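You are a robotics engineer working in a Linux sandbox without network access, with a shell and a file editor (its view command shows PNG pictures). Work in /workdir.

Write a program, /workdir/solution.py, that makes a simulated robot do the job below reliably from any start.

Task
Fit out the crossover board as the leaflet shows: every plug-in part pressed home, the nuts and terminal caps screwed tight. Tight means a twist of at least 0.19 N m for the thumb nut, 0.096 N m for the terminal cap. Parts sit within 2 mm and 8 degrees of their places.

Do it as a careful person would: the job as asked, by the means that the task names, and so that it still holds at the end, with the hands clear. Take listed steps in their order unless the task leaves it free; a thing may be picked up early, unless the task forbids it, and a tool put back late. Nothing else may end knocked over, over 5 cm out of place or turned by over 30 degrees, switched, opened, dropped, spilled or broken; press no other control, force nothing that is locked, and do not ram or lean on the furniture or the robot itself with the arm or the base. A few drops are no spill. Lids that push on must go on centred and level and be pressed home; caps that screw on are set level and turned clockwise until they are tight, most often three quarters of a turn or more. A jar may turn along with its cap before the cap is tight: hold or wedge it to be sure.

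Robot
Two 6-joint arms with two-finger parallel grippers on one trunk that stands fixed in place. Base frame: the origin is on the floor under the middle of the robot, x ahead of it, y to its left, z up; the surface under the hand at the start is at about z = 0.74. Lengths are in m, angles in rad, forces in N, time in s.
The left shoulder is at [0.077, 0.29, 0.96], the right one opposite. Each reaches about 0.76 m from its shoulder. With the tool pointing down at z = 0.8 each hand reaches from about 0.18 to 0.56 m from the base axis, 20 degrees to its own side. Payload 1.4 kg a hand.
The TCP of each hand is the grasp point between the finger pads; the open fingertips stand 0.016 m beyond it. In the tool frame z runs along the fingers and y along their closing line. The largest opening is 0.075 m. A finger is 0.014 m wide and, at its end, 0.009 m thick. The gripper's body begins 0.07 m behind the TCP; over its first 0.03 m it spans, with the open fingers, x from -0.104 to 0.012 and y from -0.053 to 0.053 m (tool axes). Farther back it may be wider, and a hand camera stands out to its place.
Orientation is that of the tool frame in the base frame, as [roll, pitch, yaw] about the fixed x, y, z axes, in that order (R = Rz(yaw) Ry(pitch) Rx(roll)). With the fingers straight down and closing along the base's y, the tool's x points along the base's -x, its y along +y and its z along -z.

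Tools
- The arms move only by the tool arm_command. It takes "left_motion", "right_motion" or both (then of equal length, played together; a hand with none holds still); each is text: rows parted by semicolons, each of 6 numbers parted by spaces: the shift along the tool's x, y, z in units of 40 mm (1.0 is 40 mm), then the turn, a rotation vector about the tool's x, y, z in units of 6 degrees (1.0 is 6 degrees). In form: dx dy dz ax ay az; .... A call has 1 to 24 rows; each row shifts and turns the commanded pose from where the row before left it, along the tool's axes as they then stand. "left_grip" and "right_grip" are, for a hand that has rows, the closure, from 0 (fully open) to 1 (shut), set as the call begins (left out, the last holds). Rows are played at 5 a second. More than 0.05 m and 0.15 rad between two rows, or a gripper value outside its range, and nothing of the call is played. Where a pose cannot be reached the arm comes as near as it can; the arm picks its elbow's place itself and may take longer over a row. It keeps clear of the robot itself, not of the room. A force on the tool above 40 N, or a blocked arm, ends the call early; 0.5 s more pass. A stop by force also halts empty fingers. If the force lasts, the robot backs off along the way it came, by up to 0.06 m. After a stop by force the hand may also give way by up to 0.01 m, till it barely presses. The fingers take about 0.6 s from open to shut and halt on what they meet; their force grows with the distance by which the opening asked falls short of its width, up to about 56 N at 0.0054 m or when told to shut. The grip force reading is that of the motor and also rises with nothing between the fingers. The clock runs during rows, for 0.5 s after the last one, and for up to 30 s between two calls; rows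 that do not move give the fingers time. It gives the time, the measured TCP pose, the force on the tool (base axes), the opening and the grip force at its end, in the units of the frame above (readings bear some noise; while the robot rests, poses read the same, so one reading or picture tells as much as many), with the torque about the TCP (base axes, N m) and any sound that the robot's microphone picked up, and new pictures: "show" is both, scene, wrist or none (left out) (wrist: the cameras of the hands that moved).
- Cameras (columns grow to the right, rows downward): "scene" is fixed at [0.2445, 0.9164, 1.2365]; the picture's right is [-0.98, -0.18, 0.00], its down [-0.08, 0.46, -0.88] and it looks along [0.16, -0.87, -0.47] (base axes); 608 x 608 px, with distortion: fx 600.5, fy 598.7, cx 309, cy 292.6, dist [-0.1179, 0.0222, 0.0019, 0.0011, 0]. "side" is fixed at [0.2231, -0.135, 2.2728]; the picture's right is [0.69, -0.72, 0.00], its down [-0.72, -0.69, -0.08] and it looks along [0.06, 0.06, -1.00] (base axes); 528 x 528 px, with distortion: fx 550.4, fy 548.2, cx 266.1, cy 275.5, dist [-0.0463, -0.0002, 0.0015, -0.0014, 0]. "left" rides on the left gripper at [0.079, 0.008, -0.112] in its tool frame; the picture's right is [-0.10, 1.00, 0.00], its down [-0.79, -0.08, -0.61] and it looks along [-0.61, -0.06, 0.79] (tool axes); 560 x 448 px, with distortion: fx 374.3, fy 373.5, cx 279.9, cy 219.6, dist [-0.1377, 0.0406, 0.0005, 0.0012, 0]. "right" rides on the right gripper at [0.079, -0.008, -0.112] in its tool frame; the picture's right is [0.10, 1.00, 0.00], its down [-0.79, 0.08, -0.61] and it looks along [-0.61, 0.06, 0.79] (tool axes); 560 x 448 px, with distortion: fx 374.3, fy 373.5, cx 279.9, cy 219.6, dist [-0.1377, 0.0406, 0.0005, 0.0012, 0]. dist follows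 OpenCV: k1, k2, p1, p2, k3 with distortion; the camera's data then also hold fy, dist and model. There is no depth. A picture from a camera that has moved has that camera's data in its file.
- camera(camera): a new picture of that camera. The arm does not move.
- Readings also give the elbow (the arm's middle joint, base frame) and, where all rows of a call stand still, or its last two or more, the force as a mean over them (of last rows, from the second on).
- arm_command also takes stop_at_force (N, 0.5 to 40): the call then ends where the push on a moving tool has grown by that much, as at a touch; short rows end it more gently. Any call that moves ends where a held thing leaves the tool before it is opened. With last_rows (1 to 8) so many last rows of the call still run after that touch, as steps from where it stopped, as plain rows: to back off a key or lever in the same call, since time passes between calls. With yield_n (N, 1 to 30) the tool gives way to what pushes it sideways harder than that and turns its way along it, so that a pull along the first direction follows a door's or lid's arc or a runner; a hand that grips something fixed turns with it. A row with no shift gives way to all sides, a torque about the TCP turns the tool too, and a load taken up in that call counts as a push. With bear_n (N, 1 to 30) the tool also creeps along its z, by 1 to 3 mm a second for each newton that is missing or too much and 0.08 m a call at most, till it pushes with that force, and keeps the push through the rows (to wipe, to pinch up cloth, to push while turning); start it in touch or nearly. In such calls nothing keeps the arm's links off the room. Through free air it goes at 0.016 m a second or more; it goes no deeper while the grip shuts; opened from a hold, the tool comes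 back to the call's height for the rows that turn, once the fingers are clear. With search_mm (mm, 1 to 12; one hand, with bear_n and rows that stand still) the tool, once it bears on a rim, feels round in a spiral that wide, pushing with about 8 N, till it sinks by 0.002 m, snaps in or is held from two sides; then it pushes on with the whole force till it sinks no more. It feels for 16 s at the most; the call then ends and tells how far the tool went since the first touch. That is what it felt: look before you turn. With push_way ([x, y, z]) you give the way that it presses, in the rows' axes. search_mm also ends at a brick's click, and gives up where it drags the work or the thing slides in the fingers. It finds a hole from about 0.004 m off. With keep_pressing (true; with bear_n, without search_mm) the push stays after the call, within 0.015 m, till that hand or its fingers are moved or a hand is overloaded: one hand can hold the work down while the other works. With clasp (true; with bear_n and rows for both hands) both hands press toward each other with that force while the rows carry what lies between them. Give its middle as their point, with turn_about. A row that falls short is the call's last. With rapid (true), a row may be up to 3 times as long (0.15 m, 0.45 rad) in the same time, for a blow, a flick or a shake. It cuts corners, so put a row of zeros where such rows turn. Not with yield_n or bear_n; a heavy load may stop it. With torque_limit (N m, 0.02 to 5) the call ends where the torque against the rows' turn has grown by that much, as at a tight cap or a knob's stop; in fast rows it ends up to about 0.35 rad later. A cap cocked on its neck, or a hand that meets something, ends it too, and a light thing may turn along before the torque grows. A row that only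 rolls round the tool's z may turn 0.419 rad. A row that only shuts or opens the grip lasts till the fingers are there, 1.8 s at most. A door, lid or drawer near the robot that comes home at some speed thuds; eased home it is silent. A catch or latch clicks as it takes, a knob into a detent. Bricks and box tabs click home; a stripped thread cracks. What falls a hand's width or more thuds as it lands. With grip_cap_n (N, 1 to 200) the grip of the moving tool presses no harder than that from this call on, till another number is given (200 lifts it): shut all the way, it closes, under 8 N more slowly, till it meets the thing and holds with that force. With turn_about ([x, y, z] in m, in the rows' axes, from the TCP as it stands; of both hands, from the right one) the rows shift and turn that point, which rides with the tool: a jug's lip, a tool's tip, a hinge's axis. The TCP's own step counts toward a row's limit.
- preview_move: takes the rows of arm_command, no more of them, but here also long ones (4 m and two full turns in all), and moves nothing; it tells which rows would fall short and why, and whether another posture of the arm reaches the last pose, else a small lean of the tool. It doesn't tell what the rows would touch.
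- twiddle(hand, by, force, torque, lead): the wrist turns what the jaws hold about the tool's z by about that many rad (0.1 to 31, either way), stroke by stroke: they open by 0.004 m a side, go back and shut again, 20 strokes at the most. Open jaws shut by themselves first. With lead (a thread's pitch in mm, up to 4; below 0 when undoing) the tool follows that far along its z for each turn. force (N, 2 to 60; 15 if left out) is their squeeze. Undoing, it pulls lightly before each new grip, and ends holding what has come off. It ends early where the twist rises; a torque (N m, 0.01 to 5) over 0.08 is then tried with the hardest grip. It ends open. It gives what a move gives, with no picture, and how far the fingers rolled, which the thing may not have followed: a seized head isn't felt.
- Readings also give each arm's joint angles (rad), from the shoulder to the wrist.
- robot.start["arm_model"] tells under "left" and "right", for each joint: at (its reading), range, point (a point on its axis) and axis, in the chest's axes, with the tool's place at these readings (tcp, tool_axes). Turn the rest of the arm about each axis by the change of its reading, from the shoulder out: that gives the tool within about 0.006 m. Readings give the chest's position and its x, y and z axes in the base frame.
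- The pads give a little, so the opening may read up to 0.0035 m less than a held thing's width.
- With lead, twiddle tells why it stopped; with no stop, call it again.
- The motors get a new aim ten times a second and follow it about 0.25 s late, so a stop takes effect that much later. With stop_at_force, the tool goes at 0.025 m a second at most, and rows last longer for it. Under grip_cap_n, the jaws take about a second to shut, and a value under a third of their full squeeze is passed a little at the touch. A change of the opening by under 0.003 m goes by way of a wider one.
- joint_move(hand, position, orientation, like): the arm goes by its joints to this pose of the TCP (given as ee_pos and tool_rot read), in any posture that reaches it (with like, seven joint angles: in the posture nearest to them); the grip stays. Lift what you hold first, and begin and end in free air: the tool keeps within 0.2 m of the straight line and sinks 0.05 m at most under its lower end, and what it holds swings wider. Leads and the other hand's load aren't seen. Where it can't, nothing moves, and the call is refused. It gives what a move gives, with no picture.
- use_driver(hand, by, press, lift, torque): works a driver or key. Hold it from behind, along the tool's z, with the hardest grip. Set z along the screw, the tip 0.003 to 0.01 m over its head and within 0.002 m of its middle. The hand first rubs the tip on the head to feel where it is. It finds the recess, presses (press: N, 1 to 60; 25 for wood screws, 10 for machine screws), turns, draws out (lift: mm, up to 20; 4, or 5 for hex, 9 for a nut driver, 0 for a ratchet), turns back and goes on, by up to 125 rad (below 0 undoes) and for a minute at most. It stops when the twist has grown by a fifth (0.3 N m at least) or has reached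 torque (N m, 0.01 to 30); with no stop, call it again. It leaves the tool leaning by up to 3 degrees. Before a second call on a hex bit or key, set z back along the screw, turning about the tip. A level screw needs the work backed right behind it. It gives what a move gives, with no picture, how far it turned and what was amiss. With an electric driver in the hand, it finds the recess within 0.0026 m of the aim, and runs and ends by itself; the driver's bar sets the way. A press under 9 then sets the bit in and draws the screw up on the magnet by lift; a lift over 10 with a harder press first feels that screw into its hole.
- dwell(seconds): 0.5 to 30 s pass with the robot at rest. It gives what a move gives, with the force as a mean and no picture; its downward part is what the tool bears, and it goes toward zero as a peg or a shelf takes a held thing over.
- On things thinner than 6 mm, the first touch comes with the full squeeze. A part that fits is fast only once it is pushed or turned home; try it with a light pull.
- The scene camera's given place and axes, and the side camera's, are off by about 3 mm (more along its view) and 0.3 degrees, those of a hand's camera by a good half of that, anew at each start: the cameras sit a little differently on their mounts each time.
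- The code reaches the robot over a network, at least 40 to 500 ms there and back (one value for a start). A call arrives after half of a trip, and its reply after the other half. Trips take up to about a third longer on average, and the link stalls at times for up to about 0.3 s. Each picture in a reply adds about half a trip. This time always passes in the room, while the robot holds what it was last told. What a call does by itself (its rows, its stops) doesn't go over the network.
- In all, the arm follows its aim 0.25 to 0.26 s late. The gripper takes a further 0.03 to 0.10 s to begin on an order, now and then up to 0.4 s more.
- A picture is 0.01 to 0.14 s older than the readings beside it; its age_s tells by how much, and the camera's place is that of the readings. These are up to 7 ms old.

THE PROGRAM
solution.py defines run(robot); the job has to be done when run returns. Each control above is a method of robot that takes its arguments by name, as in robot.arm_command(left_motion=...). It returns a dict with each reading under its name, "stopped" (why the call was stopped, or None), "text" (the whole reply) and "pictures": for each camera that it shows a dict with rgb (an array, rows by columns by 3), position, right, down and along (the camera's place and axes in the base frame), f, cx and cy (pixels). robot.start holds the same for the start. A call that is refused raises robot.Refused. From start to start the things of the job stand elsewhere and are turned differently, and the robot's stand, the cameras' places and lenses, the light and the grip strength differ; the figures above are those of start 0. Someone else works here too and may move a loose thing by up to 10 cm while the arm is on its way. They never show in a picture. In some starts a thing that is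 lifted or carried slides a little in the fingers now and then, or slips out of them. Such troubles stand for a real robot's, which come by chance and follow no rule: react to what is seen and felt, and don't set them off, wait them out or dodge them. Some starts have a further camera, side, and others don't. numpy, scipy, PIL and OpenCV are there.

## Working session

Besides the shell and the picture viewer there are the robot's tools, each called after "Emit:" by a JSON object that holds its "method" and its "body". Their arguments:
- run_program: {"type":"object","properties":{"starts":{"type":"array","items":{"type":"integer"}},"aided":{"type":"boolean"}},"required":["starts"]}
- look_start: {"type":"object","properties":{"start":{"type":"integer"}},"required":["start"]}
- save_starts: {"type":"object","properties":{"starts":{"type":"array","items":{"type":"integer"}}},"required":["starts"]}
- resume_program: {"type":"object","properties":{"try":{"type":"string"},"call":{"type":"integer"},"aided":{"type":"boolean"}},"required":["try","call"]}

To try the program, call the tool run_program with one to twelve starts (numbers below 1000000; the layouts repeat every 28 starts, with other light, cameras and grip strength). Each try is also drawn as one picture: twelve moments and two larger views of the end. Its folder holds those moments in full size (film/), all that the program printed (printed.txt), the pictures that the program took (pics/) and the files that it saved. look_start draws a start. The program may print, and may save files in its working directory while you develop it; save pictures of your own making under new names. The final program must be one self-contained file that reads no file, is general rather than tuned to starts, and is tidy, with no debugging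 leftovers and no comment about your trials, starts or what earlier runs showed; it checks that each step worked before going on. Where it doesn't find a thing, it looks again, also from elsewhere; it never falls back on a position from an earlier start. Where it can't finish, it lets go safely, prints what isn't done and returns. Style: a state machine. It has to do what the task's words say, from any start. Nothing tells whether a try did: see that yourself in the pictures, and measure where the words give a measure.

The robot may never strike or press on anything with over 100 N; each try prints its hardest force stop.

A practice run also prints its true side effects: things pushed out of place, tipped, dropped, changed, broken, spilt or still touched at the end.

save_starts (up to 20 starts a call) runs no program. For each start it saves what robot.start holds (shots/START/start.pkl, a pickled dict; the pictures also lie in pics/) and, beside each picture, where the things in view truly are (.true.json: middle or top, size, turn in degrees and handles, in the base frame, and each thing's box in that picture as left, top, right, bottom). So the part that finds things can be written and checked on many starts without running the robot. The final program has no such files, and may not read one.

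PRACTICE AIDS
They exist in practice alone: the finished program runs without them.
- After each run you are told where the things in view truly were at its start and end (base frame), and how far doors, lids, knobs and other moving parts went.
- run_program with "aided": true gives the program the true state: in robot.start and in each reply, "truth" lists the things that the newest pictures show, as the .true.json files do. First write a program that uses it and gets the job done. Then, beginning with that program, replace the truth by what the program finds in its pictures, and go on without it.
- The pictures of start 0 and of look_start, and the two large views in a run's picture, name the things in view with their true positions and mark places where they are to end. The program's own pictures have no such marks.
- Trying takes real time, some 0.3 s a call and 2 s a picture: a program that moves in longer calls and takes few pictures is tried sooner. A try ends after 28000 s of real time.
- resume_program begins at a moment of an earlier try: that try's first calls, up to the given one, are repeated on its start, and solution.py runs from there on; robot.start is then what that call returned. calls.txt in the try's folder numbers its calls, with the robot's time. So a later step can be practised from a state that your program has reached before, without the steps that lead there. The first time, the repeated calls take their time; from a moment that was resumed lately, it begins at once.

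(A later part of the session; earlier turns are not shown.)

Emit:
{"method": "run_program", "body": {"starts": [176,177,178,179,180,181,182,183,184,185,186,187]}}

```text
start 176: the program ran to its end; ended at 2101 s after 886 calls; force stops 0; side effects: none; picture: runs/046_start176/film.png
truly, at the start (base frame, m): large coil middle [0.413, -0.33, 0.753], turned -55.0 degrees; medium coil middle [0.362, -0.428, 0.751], turned -95.0 degrees; small coil middle [0.595, -0.045, 0.749], turned -113.0 degrees; film capacitor middle [0.588, 0.444, 0.748], turned 68.0 degrees; box capacitor middle [0.596, 0.194, 0.746], turned 88.0 degrees; film capacitor middle [0.328, 0.134, 0.755], turned -152.0 degrees; can capacitor middle [0.529, 0.283, 0.751], turned 147.0 degrees; cement resistor middle [0.347, 0.229, 0.746], turned 60.0 degrees; power resistor middle [0.614, 0.141, 0.746], turned 5.0 degrees; cement resistor middle [0.589, 0.263, 0.746], turned 94.0 degrees; tweeter fuse middle [0.628, 0.316, 0.745], turned 99.0 degrees; link plug middle [0.329, -0.026, 0.746], turned 27.0 degrees; load plug middle [0.473, 0.503, 0.749], turned -113.0 degrees; thumb nut middle [0.547, -0.243, 0.746], turned -54.0 degrees; thumb nut middle [0.633, -0.283, 0.746], turned 119.0 degrees; thumb nut middle [0.566, -0.476, 0.746], turned 89.0 degrees
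truly, at the end (base frame, m): large coil middle [0.505, 0.075, 0.769], turned -62.0 degrees; medium coil middle [0.505, -0.011, 0.767], turned -68.0 degrees; small coil middle [0.506, -0.085, 0.765], turned -113.0 degrees; film capacitor middle [0.44, -0.015, 0.774], turned 90.0 degrees; box capacitor middle [0.44, 0.035, 0.771], turned -90.0 degrees; film capacitor middle [0.44, 0.085, 0.774], turned -90.0 degrees; can capacitor middle [0.44, -0.065, 0.777], turned -90.0 degrees; cement resistor middle [0.388, 0.085, 0.774], turned -90.0 degrees; power resistor middle [0.388, 0.035, 0.776], turned -90.0 degrees; cement resistor middle [0.388, -0.015, 0.774], turned 90.0 degrees; tweeter fuse middle [0.388, -0.07, 0.771], turned -90.0 degrees; link plug middle [0.44, -0.108, 0.772], turned -90.0 degrees; load plug middle [0.388, -0.135, 0.772], turned 90.0 degrees; thumb nut middle [0.505, 0.075, 0.788], turned 25.0 degrees; thumb nut middle [0.505, -0.085, 0.78], turned -154.0 degrees; thumb nut middle [0.505, -0.01, 0.784], turned 170.0 degrees

start 177: the program ran to its end; ended at 2098 s after 803 calls; force stops 0; side effects: none; picture: runs/046_start177/film.png
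truly, at the start (base frame, m): large coil middle [0.412, -0.185, 0.753], turned -46.0 degrees; medium coil middle [0.324, -0.222, 0.751], turned 78.0 degrees; small coil middle [0.534, -0.208, 0.749], turned 29.0 degrees; film capacitor middle [0.23, 0.318, 0.748], turned -59.0 degrees; box capacitor middle [0.484, 0.3, 0.746], turned 160.0 degrees; film capacitor middle [0.256, 0.363, 0.748], turned -13.0 degrees; can capacitor middle [0.334, 0.294, 0.751], turned -23.0 degrees; cement resistor middle [0.539, 0.185, 0.746], turned -167.0 degrees; power resistor middle [0.514, 0.426, 0.746], turned -131.0 degrees; cement resistor middle [0.243, 0.241, 0.746], turned 95.0 degrees; tweeter fuse middle [0.428, 0.322, 0.745], turned -121.0 degrees; link plug middle [0.464, 0.597, 0.746], turned -73.0 degrees; load plug middle [0.215, 0.037, 0.749], turned 130.0 degrees; thumb nut middle [0.313, -0.104, 0.746], turned -146.0 degrees; thumb nut middle [0.298, -0.4, 0.746], turned 172.0 degrees; thumb nut middle [0.518, 0.113, 0.746], turned 165.0 degrees
truly, at the end (base frame, m): large coil middle [0.405, 0.175, 0.769], turned 52.0 degrees; medium coil middle [0.404, 0.09, 0.767], turned -65.0 degrees; small coil middle [0.404, 0.015, 0.765], turned 60.0 degrees; film capacitor middle [0.34, 0.185, 0.774], turned 90.0 degrees; box capacitor middle [0.34, 0.135, 0.771], turned 90.0 degrees; film capacitor middle [0.34, 0.085, 0.774], turned -90.0 degrees; can capacitor middle [0.34, 0.035, 0.777], turned -90.0 degrees; cement resistor middle [0.288, 0.185, 0.774], turned 90.0 degrees; power resistor middle [0.288, 0.135, 0.776], turned -90.0 degrees; cement resistor middle [0.288, 0.085, 0.774], turned 90.0 degrees; tweeter fuse middle [0.288, 0.03, 0.771], turned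 90.0 degrees; link plug middle [0.34, -0.008, 0.772], turned 90.0 degrees; load plug middle [0.288, -0.035, 0.772], turned -90.0 degrees; thumb nut middle [0.405, 0.015, 0.78], turned -122.0 degrees; thumb nut middle [0.405, 0.175, 0.788], turned -137.0 degrees; thumb nut middle [0.405, 0.09, 0.784], turned -29.0 degrees

start 178: the program ran to its end; ended at 1895 s after 795 calls; force stops 0; side effects: none; picture: runs/046_start178/film.png
truly, at the start (base frame, m): large coil middle [0.374, -0.375, 0.753], turned 108.0 degrees; medium coil middle [0.264, -0.33, 0.751], turned -146.0 degrees; small coil middle [0.288, -0.145, 0.749], turned 31.0 degrees; film capacitor middle [0.253, 0.419, 0.748], turned -171.0 degrees; box capacitor middle [0.49, 0.469, 0.746], turned -170.0 degrees; film capacitor middle [0.258, 0.35, 0.748], turned -106.0 degrees; can capacitor middle [0.493, 0.57, 0.751], turned -99.0 degrees; cement resistor middle [0.511, 0.363, 0.746], turned -85.0 degrees; power resistor middle [0.298, 0.646, 0.746], turned -132.0 degrees; cement resistor middle [0.36, 0.285, 0.755], turned 180.0 degrees; tweeter fuse middle [0.487, 0.304, 0.745], turned 100.0 degrees; link plug middle [0.342, 0.588, 0.746], turned -90.0 degrees; load plug middle [0.263, 0.504, 0.749], turned -93.0 degrees; thumb nut middle [0.444, -0.12, 0.746], turned 36.0 degrees; thumb nut middle [0.323, -0.074, 0.746], turned -22.0 degrees; thumb nut middle [0.51, 0.078, 0.746], turned -45.0 degrees
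truly, at the end (base frame, m): large coil middle [0.405, 0.225, 0.769], turned 122.0 degrees; medium coil middle [0.405, 0.14, 0.767], turned -49.0 degrees; small coil middle [0.404, 0.065, 0.765], turned -164.0 degrees; film capacitor middle [0.34, 0.235, 0.774], turned -90.0 degrees; box capacitor middle [0.34, 0.185, 0.771], turned -90.0 degrees; film capacitor middle [0.34, 0.135, 0.774], turned -90.0 degrees; can capacitor middle [0.34, 0.085, 0.777], turned -90.0 degrees; cement resistor middle [0.288, 0.235, 0.774], turned -90.0 degrees; power resistor middle [0.288, 0.185, 0.776], turned -90.0 degrees; cement resistor middle [0.288, 0.135, 0.774], turned -90.0 degrees; tweeter fuse middle [0.288, 0.08, 0.771], turned -90.0 degrees; link plug middle [0.34, 0.042, 0.772], turned -90.0 degrees; load plug middle [0.288, 0.015, 0.772], turned -90.0 degrees; thumb nut middle [0.405, 0.14, 0.784], turned 137.0 degrees; thumb nut middle [0.405, 0.065, 0.78], turned 151.0 degrees; thumb nut middle [0.405, 0.225, 0.788], turned 128.0 degrees

start 179: the program ran to its end; ended at 1974 s after 785 calls; force stops 0; side effects: none; picture: runs/046_start179/film.png
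truly, at the start (base frame, m): large coil middle [0.35, -0.344, 0.753], turned 152.0 degrees; medium coil middle [0.379, -0.457, 0.751], turned 163.0 degrees; small coil middle [0.526, -0.393, 0.749], turned 58.0 degrees; film capacitor middle [0.303, 0.407, 0.748], turned 45.0 degrees; box capacitor middle [0.594, 0.285, 0.746], turned -124.0 degrees; film capacitor middle [0.36, 0.491, 0.748], turned -170.0 degrees; can capacitor middle [0.529, 0.099, 0.751], turned -79.0 degrees; cement resistor middle [0.407, 0.16, 0.752], turned -132.0 degrees; power resistor middle [0.292, 0.179, 0.746], turned -29.0 degrees; cement resistor middle [0.397, 0.391, 0.746], turned -80.0 degrees; tweeter fuse middle [0.504, 0.219, 0.745], turned 55.0 degrees; link plug middle [0.568, 0.227, 0.746], turned 165.0 degrees; load plug middle [0.266, 0.0, 0.749], turned -27.0 degrees; thumb nut middle [0.633, -0.235, 0.746], turned 92.0 degrees; thumb nut middle [0.425, -0.205, 0.746], turned 15.0 degrees; thumb nut middle [0.37, -0.262, 0.746], turned -162.0 degrees
truly, at the end (base frame, m): large coil middle [0.454, 0.074, 0.769], turned -88.0 degrees; medium coil middle [0.455, -0.01, 0.767], turned 50.0 degrees; small coil middle [0.455, -0.086, 0.765], turned -99.0 degrees; film capacitor middle [0.39, 0.085, 0.774], turned -90.0 degrees; box capacitor middle [0.39, 0.035, 0.771], turned -90.0 degrees; film capacitor middle [0.39, -0.015, 0.774], turned -90.0 degrees; can capacitor middle [0.39, -0.065, 0.777], turned -90.0 degrees; cement resistor middle [0.338, -0.015, 0.774], turned -90.0 degrees; power resistor middle [0.338, 0.035, 0.776], turned 90.0 degrees; cement resistor middle [0.338, 0.085, 0.774], turned -90.0 degrees; tweeter fuse middle [0.338, -0.07, 0.771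], turned -90.0 degrees; link plug middle [0.39, -0.108, 0.772], turned -90.0 degrees; load plug middle [0.338, -0.135, 0.772], turned 90.0 degrees; thumb nut middle [0.455, -0.085, 0.78], turned 89.0 degrees; thumb nut middle [0.455, 0.075, 0.788], turned -33.0 degrees; thumb nut middle [0.455, -0.01, 0.784], turned -24.0 degrees

start 180: the program ran to its end; ended at 1965 s after 802 calls; force stops 0; side effects: none; picture: runs/046_start180/film.png
truly, at the start (base frame, m): large coil middle [0.367, -0.274, 0.753], turned -150.0 degrees; medium coil middle [0.333, -0.366, 0.751], turned 54.0 degrees; small coil middle [0.538, -0.033, 0.749], turned 127.0 degrees; film capacitor middle [0.443, 0.471, 0.748], turned -83.0 degrees; box capacitor middle [0.278, -0.044, 0.746], turned -46.0 degrees; film capacitor middle [0.384, 0.155, 0.748], turned 179.0 degrees; can capacitor middle [0.477, 0.242, 0.751], turned 11.0 degrees; cement resistor middle [0.617, 0.224, 0.746], turned 38.0 degrees; power resistor middle [0.306, 0.34, 0.746], turned 82.0 degrees; cement resistor middle [0.499, 0.311, 0.746], turned 36.0 degrees; tweeter fuse middle [0.332, 0.511, 0.745], turned 79.0 degrees; link plug middle [0.581, 0.049, 0.746], turned 4.0 degrees; load plug middle [0.271, 0.072, 0.749], turned -179.0 degrees; thumb nut middle [0.477, -0.338, 0.746], turned 98.0 degrees; thumb nut middle [0.526, -0.197, 0.746], turned 167.0 degrees; thumb nut middle [0.259, -0.28, 0.746], turned 93.0 degrees
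truly, at the end (base frame, m): large coil middle [0.454, 0.075, 0.769], turned -173.0 degrees; medium coil middle [0.455, -0.011, 0.767], turned -88.0 degrees; small coil middle [0.455, -0.085, 0.765], turned 134.0 degrees; film capacitor middle [0.39, 0.085, 0.774], turned -90.0 degrees; box capacitor middle [0.39, 0.035, 0.771], turned 90.0 degrees; film capacitor middle [0.39, -0.015, 0.774], turned 90.0 degrees; can capacitor middle [0.39, -0.065, 0.777], turned 90.0 degrees; cement resistor middle [0.338, -0.015, 0.774], turned 90.0 degrees; power resistor middle [0.338, 0.035, 0.776], turned 90.0 degrees; cement resistor middle [0.338, 0.085, 0.774], turned 90.0 degrees; tweeter fuse middle [0.338, -0.07, 0.771], turned -90.0 degrees; link plug middle [0.39, -0.108, 0.772], turned 90.0 degrees; load plug middle [0.338, -0.135, 0.772], turned -90.0 degrees; thumb nut middle [0.455, -0.01, 0.784], turned -154.0 degrees; thumb nut middle [0.455, 0.075, 0.788], turned -127.0 degrees; thumb nut middle [0.455, -0.085, 0.78], turned 133.0 degrees
FIT: the large coil has moved in the fingers
FIT: the load plug has moved in the fingers

start 181: the program ran to its end; ended at 2541 s after 1015 calls; force stops 0; side effects: none; picture: runs/046_start181/film.png
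truly, at the start (base frame, m): large coil middle [0.315, -0.487, 0.753], turned -47.0 degrees; medium coil middle [0.541, -0.212, 0.751], turned 43.0 degrees; small coil middle [0.275, -0.052, 0.749], turned 161.0 degrees; film capacitor middle [0.277, 0.225, 0.748], turned -140.0 degrees; box capacitor middle [0.516, 0.129, 0.753], turned -178.0 degrees; film capacitor middle [0.278, 0.294, 0.748], turned 59.0 degrees; can capacitor middle [0.33, 0.194, 0.751], turned -89.0 degrees; cement resistor middle [0.551, 0.354, 0.746], turned -113.0 degrees; power resistor middle [0.43, 0.19, 0.759], turned -90.0 degrees; cement resistor middle [0.516, 0.221, 0.746], turned -47.0 degrees; tweeter fuse middle [0.278, 0.345, 0.745], turned -17.0 degrees; link plug middle [0.286, 0.002, 0.751], turned -80.0 degrees; load plug middle [0.274, 0.391, 0.749], turned -45.0 degrees; thumb nut middle [0.557, -0.077, 0.746], turned -78.0 degrees; thumb nut middle [0.471, -0.216, 0.746], turned -120.0 degrees; thumb nut middle [0.338, -0.203, 0.746], turned 8.0 degrees
truly, at the end (base frame, m): large coil middle [0.454, 0.125, 0.769], turned 136.0 degrees; medium coil middle [0.455, 0.04, 0.767], turned -129.0 degrees; small coil middle [0.454, -0.035, 0.765], turned 112.0 degrees; film capacitor middle [0.39, 0.135, 0.774], turned -90.0 degrees; box capacitor middle [0.389, 0.08, 0.777], turned -85.0 degrees; film capacitor middle [0.39, 0.035, 0.774], turned -90.0 degrees; can capacitor middle [0.39, -0.015, 0.777], turned -90.0 degrees; cement resistor middle [0.338, 0.135, 0.774], turned 90.0 degrees; power resistor middle [0.338, 0.085, 0.776], turned -90.0 degrees; cement resistor middle [0.338, 0.035, 0.774], turned 90.0 degrees; tweeter fuse middle [0.338, -0.02, 0.771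], turned 90.0 degrees; link plug middle [0.39, -0.058, 0.772], turned -90.0 degrees; load plug middle [0.338, -0.085, 0.772], turned 90.0 degrees; thumb nut middle [0.455, 0.125, 0.788], turned -23.0 degrees; thumb nut middle [0.455, -0.035, 0.78], turned 38.0 degrees; thumb nut middle [0.455, 0.04, 0.784], turned 109.0 degrees
FIT: a move was stopped in row 8 (right hand): the held thing left the tool; the commanded pose is now the measured one
DECIDE: the fingers have missed the link plug
FIT: the cement resistor has moved in the fingers
FIT: a move was stopped in row 12 (right hand): the held thing left the tool; the commanded pose is now the measured one
FIT: the load plug has moved in the fingers

start 182: the program ran to its end; ended at 1856 s after 757 calls; force stops 0; side effects: none; picture: runs/046_start182/film.png
truly, at the start (base frame, m): large coil middle [0.336, -0.48, 0.753], turned -47.0 degrees; medium coil middle [0.424, -0.32, 0.751], turned -133.0 degrees; small coil middle [0.32, -0.183, 0.749], turned 164.0 degrees; film capacitor middle [0.44, 0.318, 0.748], turned -160.0 degrees; box capacitor middle [0.219, -0.02, 0.746], turned 52.0 degrees; film capacitor middle [0.252, 0.41, 0.748], turned 73.0 degrees; can capacitor middle [0.525, 0.297, 0.751], turned 124.0 degrees; cement resistor middle [0.442, 0.425, 0.746], turned -11.0 degrees; power resistor middle [0.23, 0.36, 0.746], turned -175.0 degrees; cement resistor middle [0.271, 0.495, 0.746], turned -153.0 degrees; tweeter fuse middle [0.459, 0.207, 0.745], turned -119.0 degrees; link plug middle [0.512, 0.044, 0.746], turned -171.0 degrees; load plug middle [0.25, 0.272, 0.749], turned -44.0 degrees; thumb nut middle [0.396, -0.241, 0.746], turned -5.0 degrees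; thumb nut middle [0.287, -0.312, 0.746], turned 84.0 degrees; thumb nut middle [0.233, -0.094, 0.746], turned -32.0 degrees
truly, at the end (base frame, m): large coil middle [0.405, 0.124, 0.769], turned -24.0 degrees; medium coil middle [0.404, 0.04, 0.767], turned -65.0 degrees; small coil middle [0.405, -0.036, 0.765], turned -54.0 degrees; film capacitor middle [0.34, 0.135, 0.774], turned -90.0 degrees; box capacitor middle [0.34, 0.085, 0.771], turned -90.0 degrees; film capacitor middle [0.34, 0.035, 0.774], turned -90.0 degrees; can capacitor middle [0.34, -0.015, 0.777], turned 90.0 degrees; cement resistor middle [0.288, 0.135, 0.774], turned -90.0 degrees; power resistor middle [0.288, 0.085, 0.776], turned -90.0 degrees; cement resistor middle [0.288, 0.035, 0.774], turned 90.0 degrees; tweeter fuse middle [0.288, -0.02, 0.771], turned -90.0 degrees; link plug middle [0.34, -0.058, 0.772], turned 90.0 degrees; load plug middle [0.288, -0.085, 0.772], turned -90.0 degrees; thumb nut middle [0.405, 0.04, 0.784], turned 135.0 degrees; thumb nut middle [0.405, 0.125, 0.788], turned -125.0 degrees; thumb nut middle [0.405, -0.035, 0.78], turned 79.0 degrees

start 183: the program ran to its end; ended at 1847 s after 772 calls; force stops 0; side effects: none; picture: runs/046_start183/film.png
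truly, at the start (base frame, m): large coil middle [0.46, -0.267, 0.753], turned -113.0 degrees; medium coil middle [0.674, -0.187, 0.751], turned -89.0 degrees; small coil middle [0.566, -0.333, 0.749], turned 117.0 degrees; film capacitor middle [0.489, 0.504, 0.748], turned -130.0 degrees; box capacitor middle [0.278, 0.22, 0.746], turned 174.0 degrees; film capacitor middle [0.299, 0.324, 0.748], turned -174.0 degrees; can capacitor middle [0.579, 0.48, 0.751], turned 156.0 degrees; cement resistor middle [0.539, 0.282, 0.746], turned 119.0 degrees; power resistor middle [0.558, 0.356, 0.746], turned -14.0 degrees; cement resistor middle [0.386, 0.345, 0.746], turned 82.0 degrees; tweeter fuse middle [0.282, 0.134, 0.745], turned -96.0 degrees; link plug middle [0.281, 0.069, 0.746], turned 141.0 degrees; load plug middle [0.291, 0.377, 0.749], turned -25.0 degrees; thumb nut middle [0.554, 0.029, 0.746], turned 157.0 degrees; thumb nut middle [0.326, -0.282, 0.746], turned 46.0 degrees; thumb nut middle [0.33, -0.408, 0.746], turned -11.0 degrees
truly, at the end (base frame, m): large coil middle [0.455, 0.175, 0.769], turned -16.0 degrees; medium coil middle [0.455, 0.091, 0.767], turned -63.0 degrees; small coil middle [0.455, 0.014, 0.765], turned 2.0 degrees; film capacitor middle [0.39, 0.085, 0.774], turned 90.0 degrees; box capacitor middle [0.39, 0.135, 0.771], turned 90.0 degrees; film capacitor middle [0.39, 0.185, 0.774], turned -90.0 degrees; can capacitor middle [0.39, 0.035, 0.777], turned -90.0 degrees; cement resistor middle [0.338, 0.085, 0.774], turned 90.0 degrees; power resistor middle [0.338, 0.135, 0.776], turned 90.0 degrees; cement resistor middle [0.338, 0.185, 0.774], turned 90.0 degrees; tweeter fuse middle [0.338, 0.03, 0.771], turned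 90.0 degrees; link plug middle [0.39, -0.008, 0.772], turned 90.0 degrees; load plug middle [0.338, -0.035, 0.772], turned -90.0 degrees; thumb nut middle [0.455, 0.175, 0.788], turned -129.0 degrees; thumb nut middle [0.455, 0.09, 0.784], turned 34.0 degrees; thumb nut middle [0.455, 0.015, 0.78], turned 32.0 degrees

start 184: the program ran to its end; ended at 2544 s after 974 calls; force stops 0; side effects: none; picture: runs/046_start184/film.png
truly, at the start (base frame, m): large coil middle [0.42, -0.26, 0.753], turned -76.0 degrees; medium coil middle [0.347, -0.091, 0.751], turned 151.0 degrees; small coil middle [0.403, -0.181, 0.749], turned 161.0 degrees; film capacitor middle [0.63, 0.169, 0.748], turned 70.0 degrees; box capacitor middle [0.588, 0.618, 0.746], turned -106.0 degrees; film capacitor middle [0.324, 0.491, 0.748], turned 113.0 degrees; can capacitor middle [0.591, 0.332, 0.751], turned -94.0 degrees; cement resistor middle [0.373, 0.605, 0.746], turned -20.0 degrees; power resistor middle [0.63, 0.539, 0.746], turned 124.0 degrees; cement resistor middle [0.564, 0.272, 0.751], turned 89.0 degrees; tweeter fuse middle [0.547, 0.558, 0.745], turned 7.0 degrees; link plug middle [0.606, 0.231, 0.746], turned -23.0 degrees; load plug middle [0.349, 0.447, 0.749], turned -48.0 degrees; thumb nut middle [0.61, 0.069, 0.746], turned -145.0 degrees; thumb nut middle [0.501, -0.165, 0.746], turned 142.0 degrees; thumb nut middle [0.576, 0.019, 0.746], turned 105.0 degrees
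truly, at the end (base frame, m): large coil middle [0.504, 0.225, 0.769], turned -1.0 degrees; medium coil middle [0.505, 0.14, 0.767], turned -178.0 degrees; small coil middle [0.505, 0.065, 0.765], turned -139.0 degrees; film capacitor middle [0.44, 0.135, 0.774], turned -90.0 degrees; box capacitor middle [0.44, 0.185, 0.771], turned -90.0 degrees; film capacitor middle [0.44, 0.235, 0.774], turned 90.0 degrees; can capacitor middle [0.44, 0.085, 0.777], turned -90.0 degrees; cement resistor middle [0.388, 0.135, 0.774], turned 90.0 degrees; power resistor middle [0.388, 0.185, 0.776], turned -90.0 degrees; cement resistor middle [0.388, 0.235, 0.774], turned 90.0 degrees; tweeter fuse middle [0.388, 0.08, 0.771], turned -90.0 degrees; link plug middle [0.44, 0.042, 0.772], turned -90.0 degrees; load plug middle [0.388, 0.015, 0.772], turned -90.0 degrees; thumb nut middle [0.505, 0.14, 0.784], turned -83.0 degrees; thumb nut middle [0.505, 0.225, 0.788], turned -157.0 degrees; thumb nut middle [0.505, 0.065, 0.78], turned 124.0 degrees
FIT: a move was stopped in row 10 (left hand): the held thing left the tool; the commanded pose is now the measured one
PICK: the fingers have missed the film capacitor
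FIT: the box capacitor has moved in the fingers
FIT: the box capacitor does not go in
FIT: the can capacitor does not go in

start 185: the program ran to its end; ended at 2228 s after 856 calls; force stops 0; side effects: none; picture: runs/046_start185/film.png
truly, at the start (base frame, m): large coil middle [0.655, -0.424, 0.753], turned -133.0 degrees; medium coil middle [0.459, -0.382, 0.751], turned 146.0 degrees; small coil middle [0.587, -0.304, 0.749], turned -19.0 degrees; film capacitor middle [0.348, 0.308, 0.748], turned 57.0 degrees; box capacitor middle [0.603, -0.076, 0.746], turned -29.0 degrees; film capacitor middle [0.615, 0.25, 0.748], turned 152.0 degrees; can capacitor middle [0.442, 0.219, 0.751], turned 177.0 degrees; cement resistor middle [0.54, 0.431, 0.746], turned -50.0 degrees; power resistor middle [0.43, 0.464, 0.746], turned 41.0 degrees; cement resistor middle [0.61, 0.083, 0.746], turned -51.0 degrees; tweeter fuse middle [0.466, 0.331, 0.754], turned -79.0 degrees; link plug middle [0.347, 0.233, 0.746], turned -143.0 degrees; load plug middle [0.419, 0.139, 0.752], turned 180.0 degrees; thumb nut middle [0.598, -0.237, 0.746], turned -54.0 degrees; thumb nut middle [0.397, -0.288, 0.746], turned -166.0 degrees; thumb nut middle [0.348, -0.424, 0.746], turned -38.0 degrees
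truly, at the end (base frame, m): large coil middle [0.504, 0.074, 0.769], turned -80.0 degrees; medium coil middle [0.505, -0.01, 0.767], turned 171.0 degrees; small coil middle [0.504, -0.085, 0.765], turned 11.0 degrees; film capacitor middle [0.44, -0.015, 0.774], turned -90.0 degrees; box capacitor middle [0.44, 0.035, 0.771], turned -90.0 degrees; film capacitor middle [0.44, 0.085, 0.774], turned -90.0 degrees; can capacitor middle [0.44, -0.065, 0.777], turned -90.0 degrees; cement resistor middle [0.388, 0.085, 0.774], turned -90.0 degrees; power resistor middle [0.388, 0.035, 0.776], turned -90.0 degrees; cement resistor middle [0.388, -0.015, 0.774], turned 90.0 degrees; tweeter fuse middle [0.388, -0.07, 0.771], turned -90.0 degrees; link plug middle [0.44, -0.108, 0.772], turned -90.0 degrees; load plug middle [0.388, -0.135, 0.772], turned 90.0 degrees; thumb nut middle [0.505, 0.075, 0.788], turned -56.0 degrees; thumb nut middle [0.505, -0.085, 0.78], turned -111.0 degrees; thumb nut middle [0.505, -0.01, 0.784], turned 113.0 degrees

start 186: the program ran to its end; ended at 2625 s after 1084 calls; force stops 0; side effects: none; picture: runs/046_start186/film.png
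truly, at the start (base frame, m): large coil middle [0.62, -0.206, 0.753], turned 26.0 degrees; medium coil middle [0.463, -0.376, 0.751], turned -93.0 degrees; small coil middle [0.419, -0.118, 0.749], turned 154.0 degrees; film capacitor middle [0.374, 0.29, 0.748], turned 27.0 degrees; box capacitor middle [0.507, 0.407, 0.746], turned -50.0 degrees; film capacitor middle [0.698, 0.446, 0.748], turned -124.0 degrees; can capacitor middle [0.439, 0.523, 0.751], turned 84.0 degrees; cement resistor middle [0.491, 0.272, 0.746], turned -33.0 degrees; power resistor middle [0.39, 0.59, 0.746], turned -116.0 degrees; cement resistor middle [0.631, 0.465, 0.746], turned 2.0 degrees; tweeter fuse middle [0.392, 0.496, 0.745], turned 156.0 degrees; link plug middle [0.561, 0.549, 0.746], turned 86.0 degrees; load plug middle [0.699, 0.259, 0.749], turned -13.0 degrees; thumb nut middle [0.549, -0.303, 0.746], turned -40.0 degrees; thumb nut middle [0.442, -0.252, 0.746], turned -125.0 degrees; thumb nut middle [0.582, -0.103, 0.746], turned -176.0 degrees
truly, at the end (base frame, m): large coil middle [0.555, 0.175, 0.769], turned 9.0 degrees; medium coil middle [0.555, 0.089, 0.767], turned -83.0 degrees; small coil middle [0.556, 0.015, 0.765], turned -145.0 degrees; film capacitor middle [0.49, 0.085, 0.774], turned 90.0 degrees; box capacitor middle [0.49, 0.135, 0.771], turned -90.0 degrees; film capacitor middle [0.49, 0.185, 0.774], turned -90.0 degrees; can capacitor middle [0.49, 0.035, 0.777], turned -90.0 degrees; cement resistor middle [0.438, 0.085, 0.774], turned 90.0 degrees; power resistor middle [0.438, 0.135, 0.776], turned 90.0 degrees; cement resistor middle [0.438, 0.185, 0.774], turned 90.0 degrees; tweeter fuse middle [0.438, 0.03, 0.771], turned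 90.0 degrees; link plug middle [0.49, -0.008, 0.772], turned -90.0 degrees; load plug middle [0.438, -0.035, 0.772], turned 90.0 degrees; thumb nut middle [0.555, 0.175, 0.788], turned -134.0 degrees; thumb nut middle [0.555, 0.015, 0.78], turned 5.0 degrees; thumb nut middle [0.555, 0.09, 0.784], turned 117.0 degrees
FIT: the large coil has moved in the fingers
PICK: the small coil is not where it was
TIGHTEN: the thumb nut is not on its stud

start 187: the program ran to its end; ended at 2191 s after 858 calls; force stops 0; side effects: none; picture: runs/046_start187/film.png
truly, at the start (base frame, m): large coil middle [0.447, -0.347, 0.753], turned -140.0 degrees; medium coil middle [0.298, -0.167, 0.751], turned 114.0 degrees; small coil middle [0.393, -0.234, 0.749], turned 82.0 degrees; film capacitor middle [0.29, 0.316, 0.748], turned 89.0 degrees; box capacitor middle [0.552, 0.341, 0.746], turned 54.0 degrees; film capacitor middle [0.509, 0.256, 0.748], turned 104.0 degrees; can capacitor middle [0.281, 0.509, 0.751], turned -119.0 degrees; cement resistor middle [0.513, 0.19, 0.753], turned 1.0 degrees; power resistor middle [0.513, 0.135, 0.754], turned 34.0 degrees; cement resistor middle [0.352, 0.521, 0.746], turned 141.0 degrees; tweeter fuse middle [0.293, 0.394, 0.745], turned 151.0 degrees; link plug middle [0.31, 0.262, 0.746], turned -43.0 degrees; load plug middle [0.497, 0.355, 0.749], turned 131.0 degrees; thumb nut middle [0.435, -0.172, 0.746], turned 47.0 degrees; thumb nut middle [0.526, -0.242, 0.746], turned -168.0 degrees; thumb nut middle [0.57, -0.336, 0.746], turned 172.0 degrees
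truly, at the end (base frame, m): large coil middle [0.455, 0.174, 0.769], turned -28.0 degrees; medium coil middle [0.454, 0.09, 0.767], turned 129.0 degrees; small coil middle [0.455, 0.014, 0.765], turned 80.0 degrees; film capacitor middle [0.39, 0.185, 0.774], turned 90.0 degrees; box capacitor middle [0.39, 0.135, 0.771], turned 90.0 degrees; film capacitor middle [0.39, 0.085, 0.774], turned -90.0 degrees; can capacitor middle [0.39, 0.035, 0.777], turned 90.0 degrees; cement resistor middle [0.338, 0.185, 0.774], turned 90.0 degrees; power resistor middle [0.338, 0.135, 0.776], turned -90.0 degrees; cement resistor middle [0.338, 0.085, 0.774], turned -90.0 degrees; tweeter fuse middle [0.338, 0.03, 0.771], turned 90.0 degrees; link plug middle [0.39, -0.008, 0.772], turned -90.0 degrees; load plug middle [0.338, -0.035, 0.772], turned 90.0 degrees; thumb nut middle [0.455, 0.175, 0.788], turned 134.0 degrees; thumb nut middle [0.455, 0.015, 0.78], turned -89.0 degrees; thumb nut middle [0.455, 0.09, 0.784], turned -147.0 degrees
SET_DOWN: there is no room for the power resistor
```

```bash
cd /workdir && cat dev/last.py && python dev/last.py 046; cat runs/046_start181/printed.txt | head -50; ls runs/046_start181 runs/046_start181/pics | head -30; ls runs/046_start181/pics | wc -l
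```

```text
"""The last review picture of each run, cropped: python dev/last.py 034"""
import sys,glob,os,cv2,numpy as np
ims=[]
for d in sorted([d for a in sys.argv[1:] for d in glob.glob(f'/workdir/runs/{a}*')],key=lambda d:(d.split('/')[-1][:3],int(d.split('start')[1]))):
    P=sorted(glob.glob(d+'/pics/*.png'),key=lambda p:int(os.path.basename(p).split('_')[0]))
    P=[p for p in P if 'left' in p or 'right' in p]
    im=cv2.imread(P[-1])[0:330,60:500];im=(255*(im/255)**0.75).astype(np.uint8)
    cv2.putText(im,d.split('/')[-1],(3,14),0,0.5,(0,255,255),1);ims.append(im)
ims+=[0*ims[0]]*(-len(ims)%3)
cv2.imwrite('/workdir/dev/t.png',np.vstack([np.hstack(ims[i:i+3]) for i in range(0,len(ims),3)]))
FIT: a move was stopped in row 8 (right hand): the held thing left the tool; the commanded pose is now the measured one
DECIDE: the fingers have missed the link plug
FIT: the cement resistor has moved in the fingers
FIT: a move was stopped in row 12 (right hand): the held thing left the tool; the commanded pose is now the measured one
FIT: the load plug has moved in the fingers
runs/046_start181:
calls.txt
film
film.png
pics
printed.txt
solution.py

runs/046_start181/pics:
000_left.json
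000_left.png
000_right.json
000_right.png
000_scene.json
000_scene.png
000_side.json
000_side.png
001_scene.json
001_scene.png
003_left.json
003_left.png
004_left.json
004_left.png
006_left.json
006_left.png
007_left.json
007_left.png
008_left.json
008_left.png
010_left.json
628
```

View /workdir/runs/046_start181/film.png

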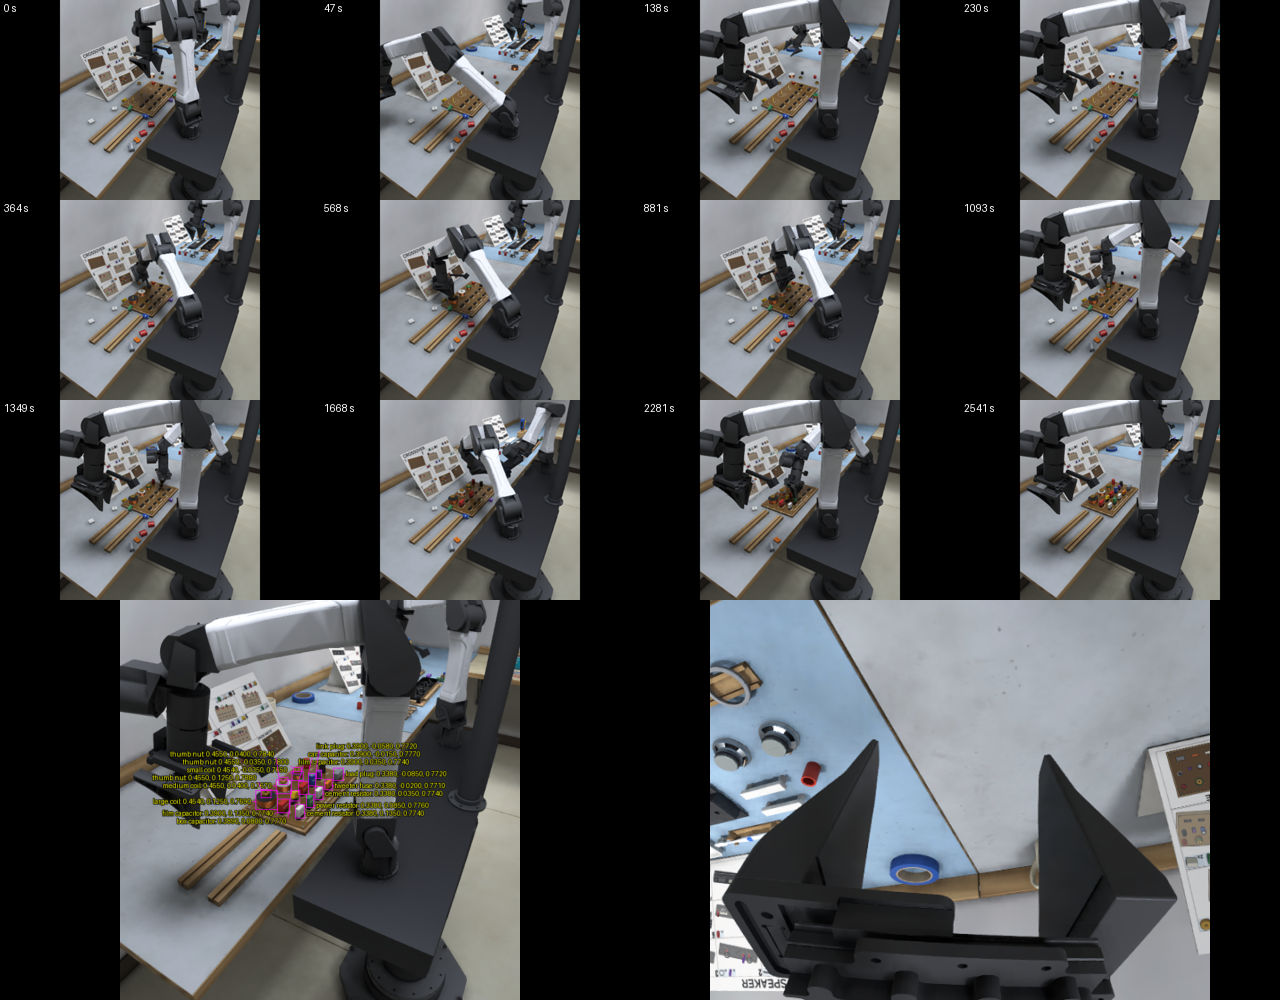

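View /workdir/dev/t.png

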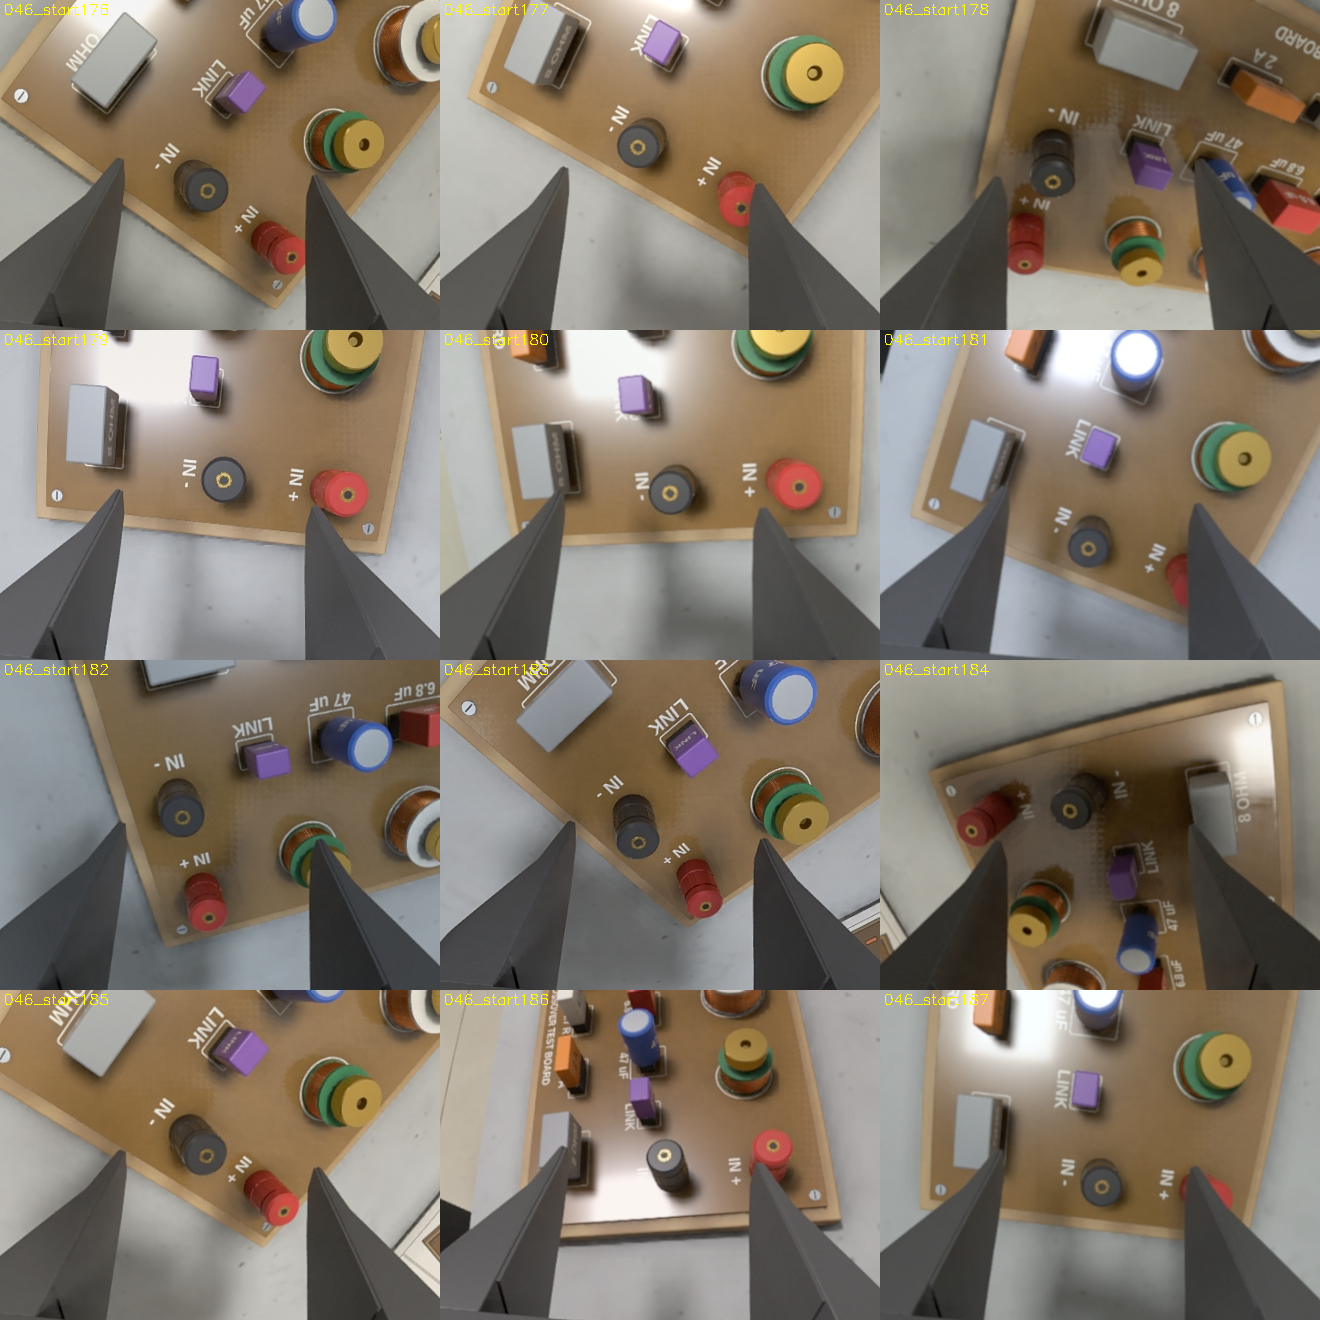

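```bash
cd /workdir && ls src dev; wc -l src/*; grep -n "^class \|^def \|    def " solution.py | sed -n 1,400p | awk -F: '{printf "%s:%s; ", $1, $2}' | sed 's/    def //g; s/(self[^;]*//g' | head -c 9000
```

```text
dev:
aid.py
around.py
ba1.py
base0.py
base1.py
build.py
cam.py
canset.py
cl.py
cs.py
data.py
ed.py
exp1.py
exp10.py
exp11.py
exp12.py
exp2.py
exp3.py
exp4.py
exp5.py
exp6.py
exp7.py
exp8.py
exp9.py
fake.py
fv.py
fv2.py
harness.py
hold.py
kcal.py
kcal2.py
kcal3.py
kin0.py
lag.py
last.py
lay.py
layouts.pkl
layouts.py
masks.pkl
meas.py
meas2.py
measset.py
mont.py
mos.py
moved.py
only.py
plansim.py
plot.py
rec.py
replay.py
resume_can.py
sdata.py
seq.py
sheet.py
sheet_a.png
sheet_b.png
sheet_c.png
shift_a.py
shifted.py
sight.py
state.py
stats.py
stockeval.py
stockset.py
t.png
t1.png
t1.py
t10.py
t100.py
t101.py
t102.py
t103.py
t104.py
t105.py
t106.py
t107.py
t108.py
t109.py
t11.py
t110.py
t111.py
t112.py
t113.py
t114.py
t115.py
t116.py
t117.py
t118.py
t119.py
t12.py
t120.py
t121.py
t122.py
t123.py
t13.py
t130.py
t131.py
t132.py
t133.py
t134.py
t135.py
t136.py
t137.py
t138.py
t139.py
t14.py
t140.py
t141.py
t142.py
t143.py
t144.py
t145.py
t146.py
t147.py
t148.py
t149.py
t15.py
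t150.py
t16.py
t17.py
t18.py
t19.py
t2.pkl
t2.png
t2.py
t20.py
t21.py
t22.py
t23.py
t24.py
t3.png
t3.py
t30.py
t31.py
t32.py
t33.py
t34.py
t35.py
t36.py
t37.py
t38.py
t39.py
t4.py
t40.py
t41.py
t42.py
t43.py
t44.py
t45.py
t46.py
t5.py
t50.py
t51.py
t52.py
t53.py
t54.py
t55.py
t56.py
t57.py
t58.py
t59.py
t6.py
t60.py
t61.py
t62.py
t63.py
t64.py
t65.py
t66.py
t67.py
t68.py
t69.py
t7.py
t70.py
t71.py
t72.py
t73.py
t74.py
t75.py
t76.py
t77.py
t78.py
t79.py
t8.py
t80.py
t81.py
t82.py
t83.py
t9.py
t90.py
t91.py
t92.py
t93.py
t94.py
t95.py
t96.py
t97.py
t98.py
t99.py
t_track.py
trace.py
vdata.py

src:
a_geom.py
b_model.py
c_view.py
d_calib.py
e_hand.py
f_fit.py
f_paint.py
g_space.py
h_rig.py
head.txt
i_move.py
j_grasp.py
k_see.py
l_work.py
m_fit.py
n_main.py
   135 src/a_geom.py
   147 src/b_model.py
   290 src/c_view.py
   109 src/d_calib.py
    88 src/e_hand.py
   277 src/f_fit.py
    95 src/f_paint.py
    77 src/g_space.py
   283 src/h_rig.py
     7 src/head.txt
   199 src/i_move.py
   372 src/j_grasp.py
   281 src/k_see.py
   250 src/l_work.py
   173 src/m_fit.py
   223 src/n_main.py
  3006 total
28:def turn(axis, angle); 40:def shift(v); 47:def twist(v); 55:def untwist(T); 60:def inv(T); 68:def apply(T, points); 72:def frame(x, z, origin); 81:def unit(v); 86:def norm(v); 90:def wrap(angle, period=2 * np.pi); 94:def downward(point, yaw=0.0, tilt=0.0); 108:def arm_points(q); 118:def forward(q); 124:def inverse(T); 140:def joint_room(q); 145:def weight_torques(q); 164:class Kind; 180:half; 184:bevel; 188:flank; 218:class Place; 227:pose; 231:lift; 251:class Solid; 254:__init__; 258:distance; 266:hides; 282:def block(x, y, z, round=False); 287:def post(x, y, radius, top); 301:class View; 305:__init__; 316:light; 321:colours; 327:balance; 334:eye; 337:pixels; 348:project; 351:rays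; 357:sees; 360:in_sight; 368:cover; 375:scale; 380:def sample(image, uv, how=cv2.INTER_LINEAR); 388:def camera_pose(picture); 392:def stroke(a, b, count=6); 396:def arcs(centre, radius, pieces, count=6); 401:def normals(uv); 407:def profiles(image, uv, across, weights, offsets); 414:def peaks(response, offsets, preference); 427:def board_marks(); 446:def match_marks(view, solids, radius); 477:def track_board(view, solids, spread); 507:def board_sketch(step); 518:def search_board(view, area, tilts=(0.0,), yaws=np.arange(-12, 13, 3) * DEG); 558:def leaflet_probes(); 570:def search_leaflet(views, low, high); 597:def read_pose(reply, side); 603:class Calibration; 619:__init__; 626:unpack; 639:corrected(arm, joints, sense=0.0); 642:tool; 646:camera; 649:joints; 655:variants; 660:doubt; 666:expect_board; 670:add; 674:misfits; 678:fit; 720:def hand_balls(opening); 726:def wedge_distance(points, opening); 732:def hand_distance(points, opening); 738:class Hand; 741:__init__; 744:hides; 754:def hand_mask(view, mount, opening); 768:def hand_outline(side, opening); 784:def match_edges(view, strokes, seen, radius); 797:def fit_edges(views, outline, first, spread, radii, growth=0.0, start=np.zeros(6)); 804:placed(states); 834:def fit_seat(view, side, opening); 845:def body_edges(kind); 861:def part_outline(kind, eye); 879:def outline_in_sight(kind, view, pose, solids); 888:def share_in_sight(kind, view, pose, solids); 893:def fit_part(kind, views, first, spread, solids=(), radii=(5, 3, 2), start=np.zeros(6)); 897:def refit(kind, view, pose, spread, solids=()); 899:merit(fit); 912:def pin_strokes(kind); 917:def pin_evidence(kind, views, poses, solids=()); 937:def roll_evidence(view, pose, rolls); 957:def edge_maps(view, middle, zoom, size); 968:def outline_scores(kind, views, poses, moves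, solids, grain=1.6); 1000:def leaning_poses(kind, centre); 1008:def resting_poses(kind, x, y, level); 1018:def spread_along(axes, shifts, turns); 1023:def best_few(poses, moves, scores, count); 1028:def square_grid(reach, step, heights=(0,)); 1033:def turnings(kind); 1042:def top_evidence(kind, views, poses, solids=()); 1051:def lead_of_best(evidence, poses); 1064:def ramp(value, low, high); 1069:def tones(view); 1082:def paint(view, points); 1100:def own_colour(kind, shares); 1105:def colour_maps(views, grid, solids); 1121:def colour_spots(kind, total, weights, grid, count); 1133:def likeness(kind, pose, views, solids=()); 1160:def place_balls(pose, balls); 1165:def link_balls(joints); 1176:def part_balls(kind); 1184:def gaps(balls, solids, reach=30.0); 1199:def ball_gaps(a, b); 1203:def hand_gaps(balls, pose, opening); 1208:def hands_gap(poses, opening, other_opening); 1214:def interpolate(waypoints, step=0.07); 1222:def between(a, b, count); 1235:class Trouble(Exception); 1239:class Arm; 1245:__init__; 1254:read; 1261:aim_through; 1272:pose; 1276:has_lost_load; 1280:mount; 1284:hand; 1287:solve; 1290:tool; 1294:foot; 1297:posture; 1301:leeway; 1305:links; 1308:balls; 1316:spares_itself(joints); 1322:can_take; 1329:strain; 1337:sag; 1344:slack; 1349:overreach; 1354:is_at_aim; 1357:aims; 1366:def pace(paths, speed=1.0); 1370:at(path, shares); 1387:class Rig; 1390:__init__; 1396:other; 1399:call; 1406:play; 1434:anchor; 1446:follow; 1451:press; 1456:line; 1462:slide; 1466:settle; 1476:grip; 1479:view; 1487:learn; 1516:class NoWay(Trouble); 1520:class Part; 1526:__init__; 1533:upright; 1537:on_board; 1541:solids; 1552:class Mover(Rig); 1555:__init__; 1561:things; 1565:obstacles; 1569:room; 1573:room_between; 1580:backed; 1583:raised; 1588:routes; 1603:clear_paths; 1613:schedules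; 1623:travel; 1640:run_paths; 1657:picture; 1661:look; 1668:are_close; 1671:viewpoints; 1689:look_from; 1692:go_alone; 1699:def keeps_clear(room, gap); 1714:class Grasps; 1717:__init__; 1724:__len__; 1727:__getitem__; 1730:plus; 1735:firmness; 1747:tip_heights; 1751:varied; 1756:first_of; 1763:def grasp_family(kind, closings, approach, tilts, offsets, depth_step); 1774:def closing_axes(kind, count); 1779:def from_above(grasps); 1786:def head_grasps(kind); 1793:def passing_grasps(kind); 1801:def square_grasps(part); 1812:def makeshift_grasps(part, lean=0.0); 1831:def open_balls(openings); 1836:def hands_apart(kind, grasp, others); 1853:def takers(kind, grasp, choices); 1861:class Planner(Mover); 1864:posture_cost; 1873:room_cost; 1888:beam_room; 1896:stand_cost; 1902:can_press; 1908:margins; 1917:pick_grasps; 1928:fitting; 1948:fitting_grasps; 1956:direct_grasps; 1964:meetings; 1989:plan_way; 1996:    add(cost, way, arm, grasps, done); 2020:best_way; 2030:best_shift; 2042:free_places; 2083:class Looker(Planner); 2086:__init__; 2091:find_leaflet; 2105:seat_cameras; 2113:spot_board; 2119:lock_on; 2140:calibrate; 2154:find_board; 2166:nearer_arm; 2169:survey; 2175:    shows(view); 2200:take_stock; 2223:loose; 2226:missing; 2229:is_taken; 2237:is_printed; 2241:sight; 2259:fit_resting(kind, views, spot, reach, solids, count); 2274:fit_leaning(kind, views, spot, solids); 2284:orient(part, views, solids); 2293:measure; 2315:filled; 2318:look_closely; 2325:is_seated; 2333:confirm; 2337:inspect; 2357:class Handler(Looker); 2361:holder; 2364:check_hold; 2380:close_in; 2394:take; 2410:let_go; 2415:rise; 2422:withdraw; 2431:get_clear; 2442:pick_up; 2459:meet; 2467:watches; 2478:present; 2496:showings; 2513:find_roll; 2529:find_top; 2544:examine; 2557:hand_over; 2579:lay_aside; 2606:def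 chance_to_enter(kind, guesses, spots, blur); 2613:class Fitter(Handler); 2617:offset(arm, pose); 2622:touch_down; 2632:has_snapped; 2635:press_home; 2645:slip_over; 2657:find_way_in; 2692:put_in; 2712:swing; 2720:swung(arm, pose, grasp); 2725:screw_down; 2758:wrench; 2775:class State(Enum); 2796:class Job; 2799:__init__; 2806:run; 2811:step; 2822:find_board; 2826:survey; 2834:choose; 2844:locate; 2868:search; 2885:pick; 2902:examine; 2906:decide; 2919:set_down; 2924:fit; 2930:tighten; 2938:check; 2943:recover; 2953:review; 2967:reopen; 2971:finish; 2989:def run(robot); 
```

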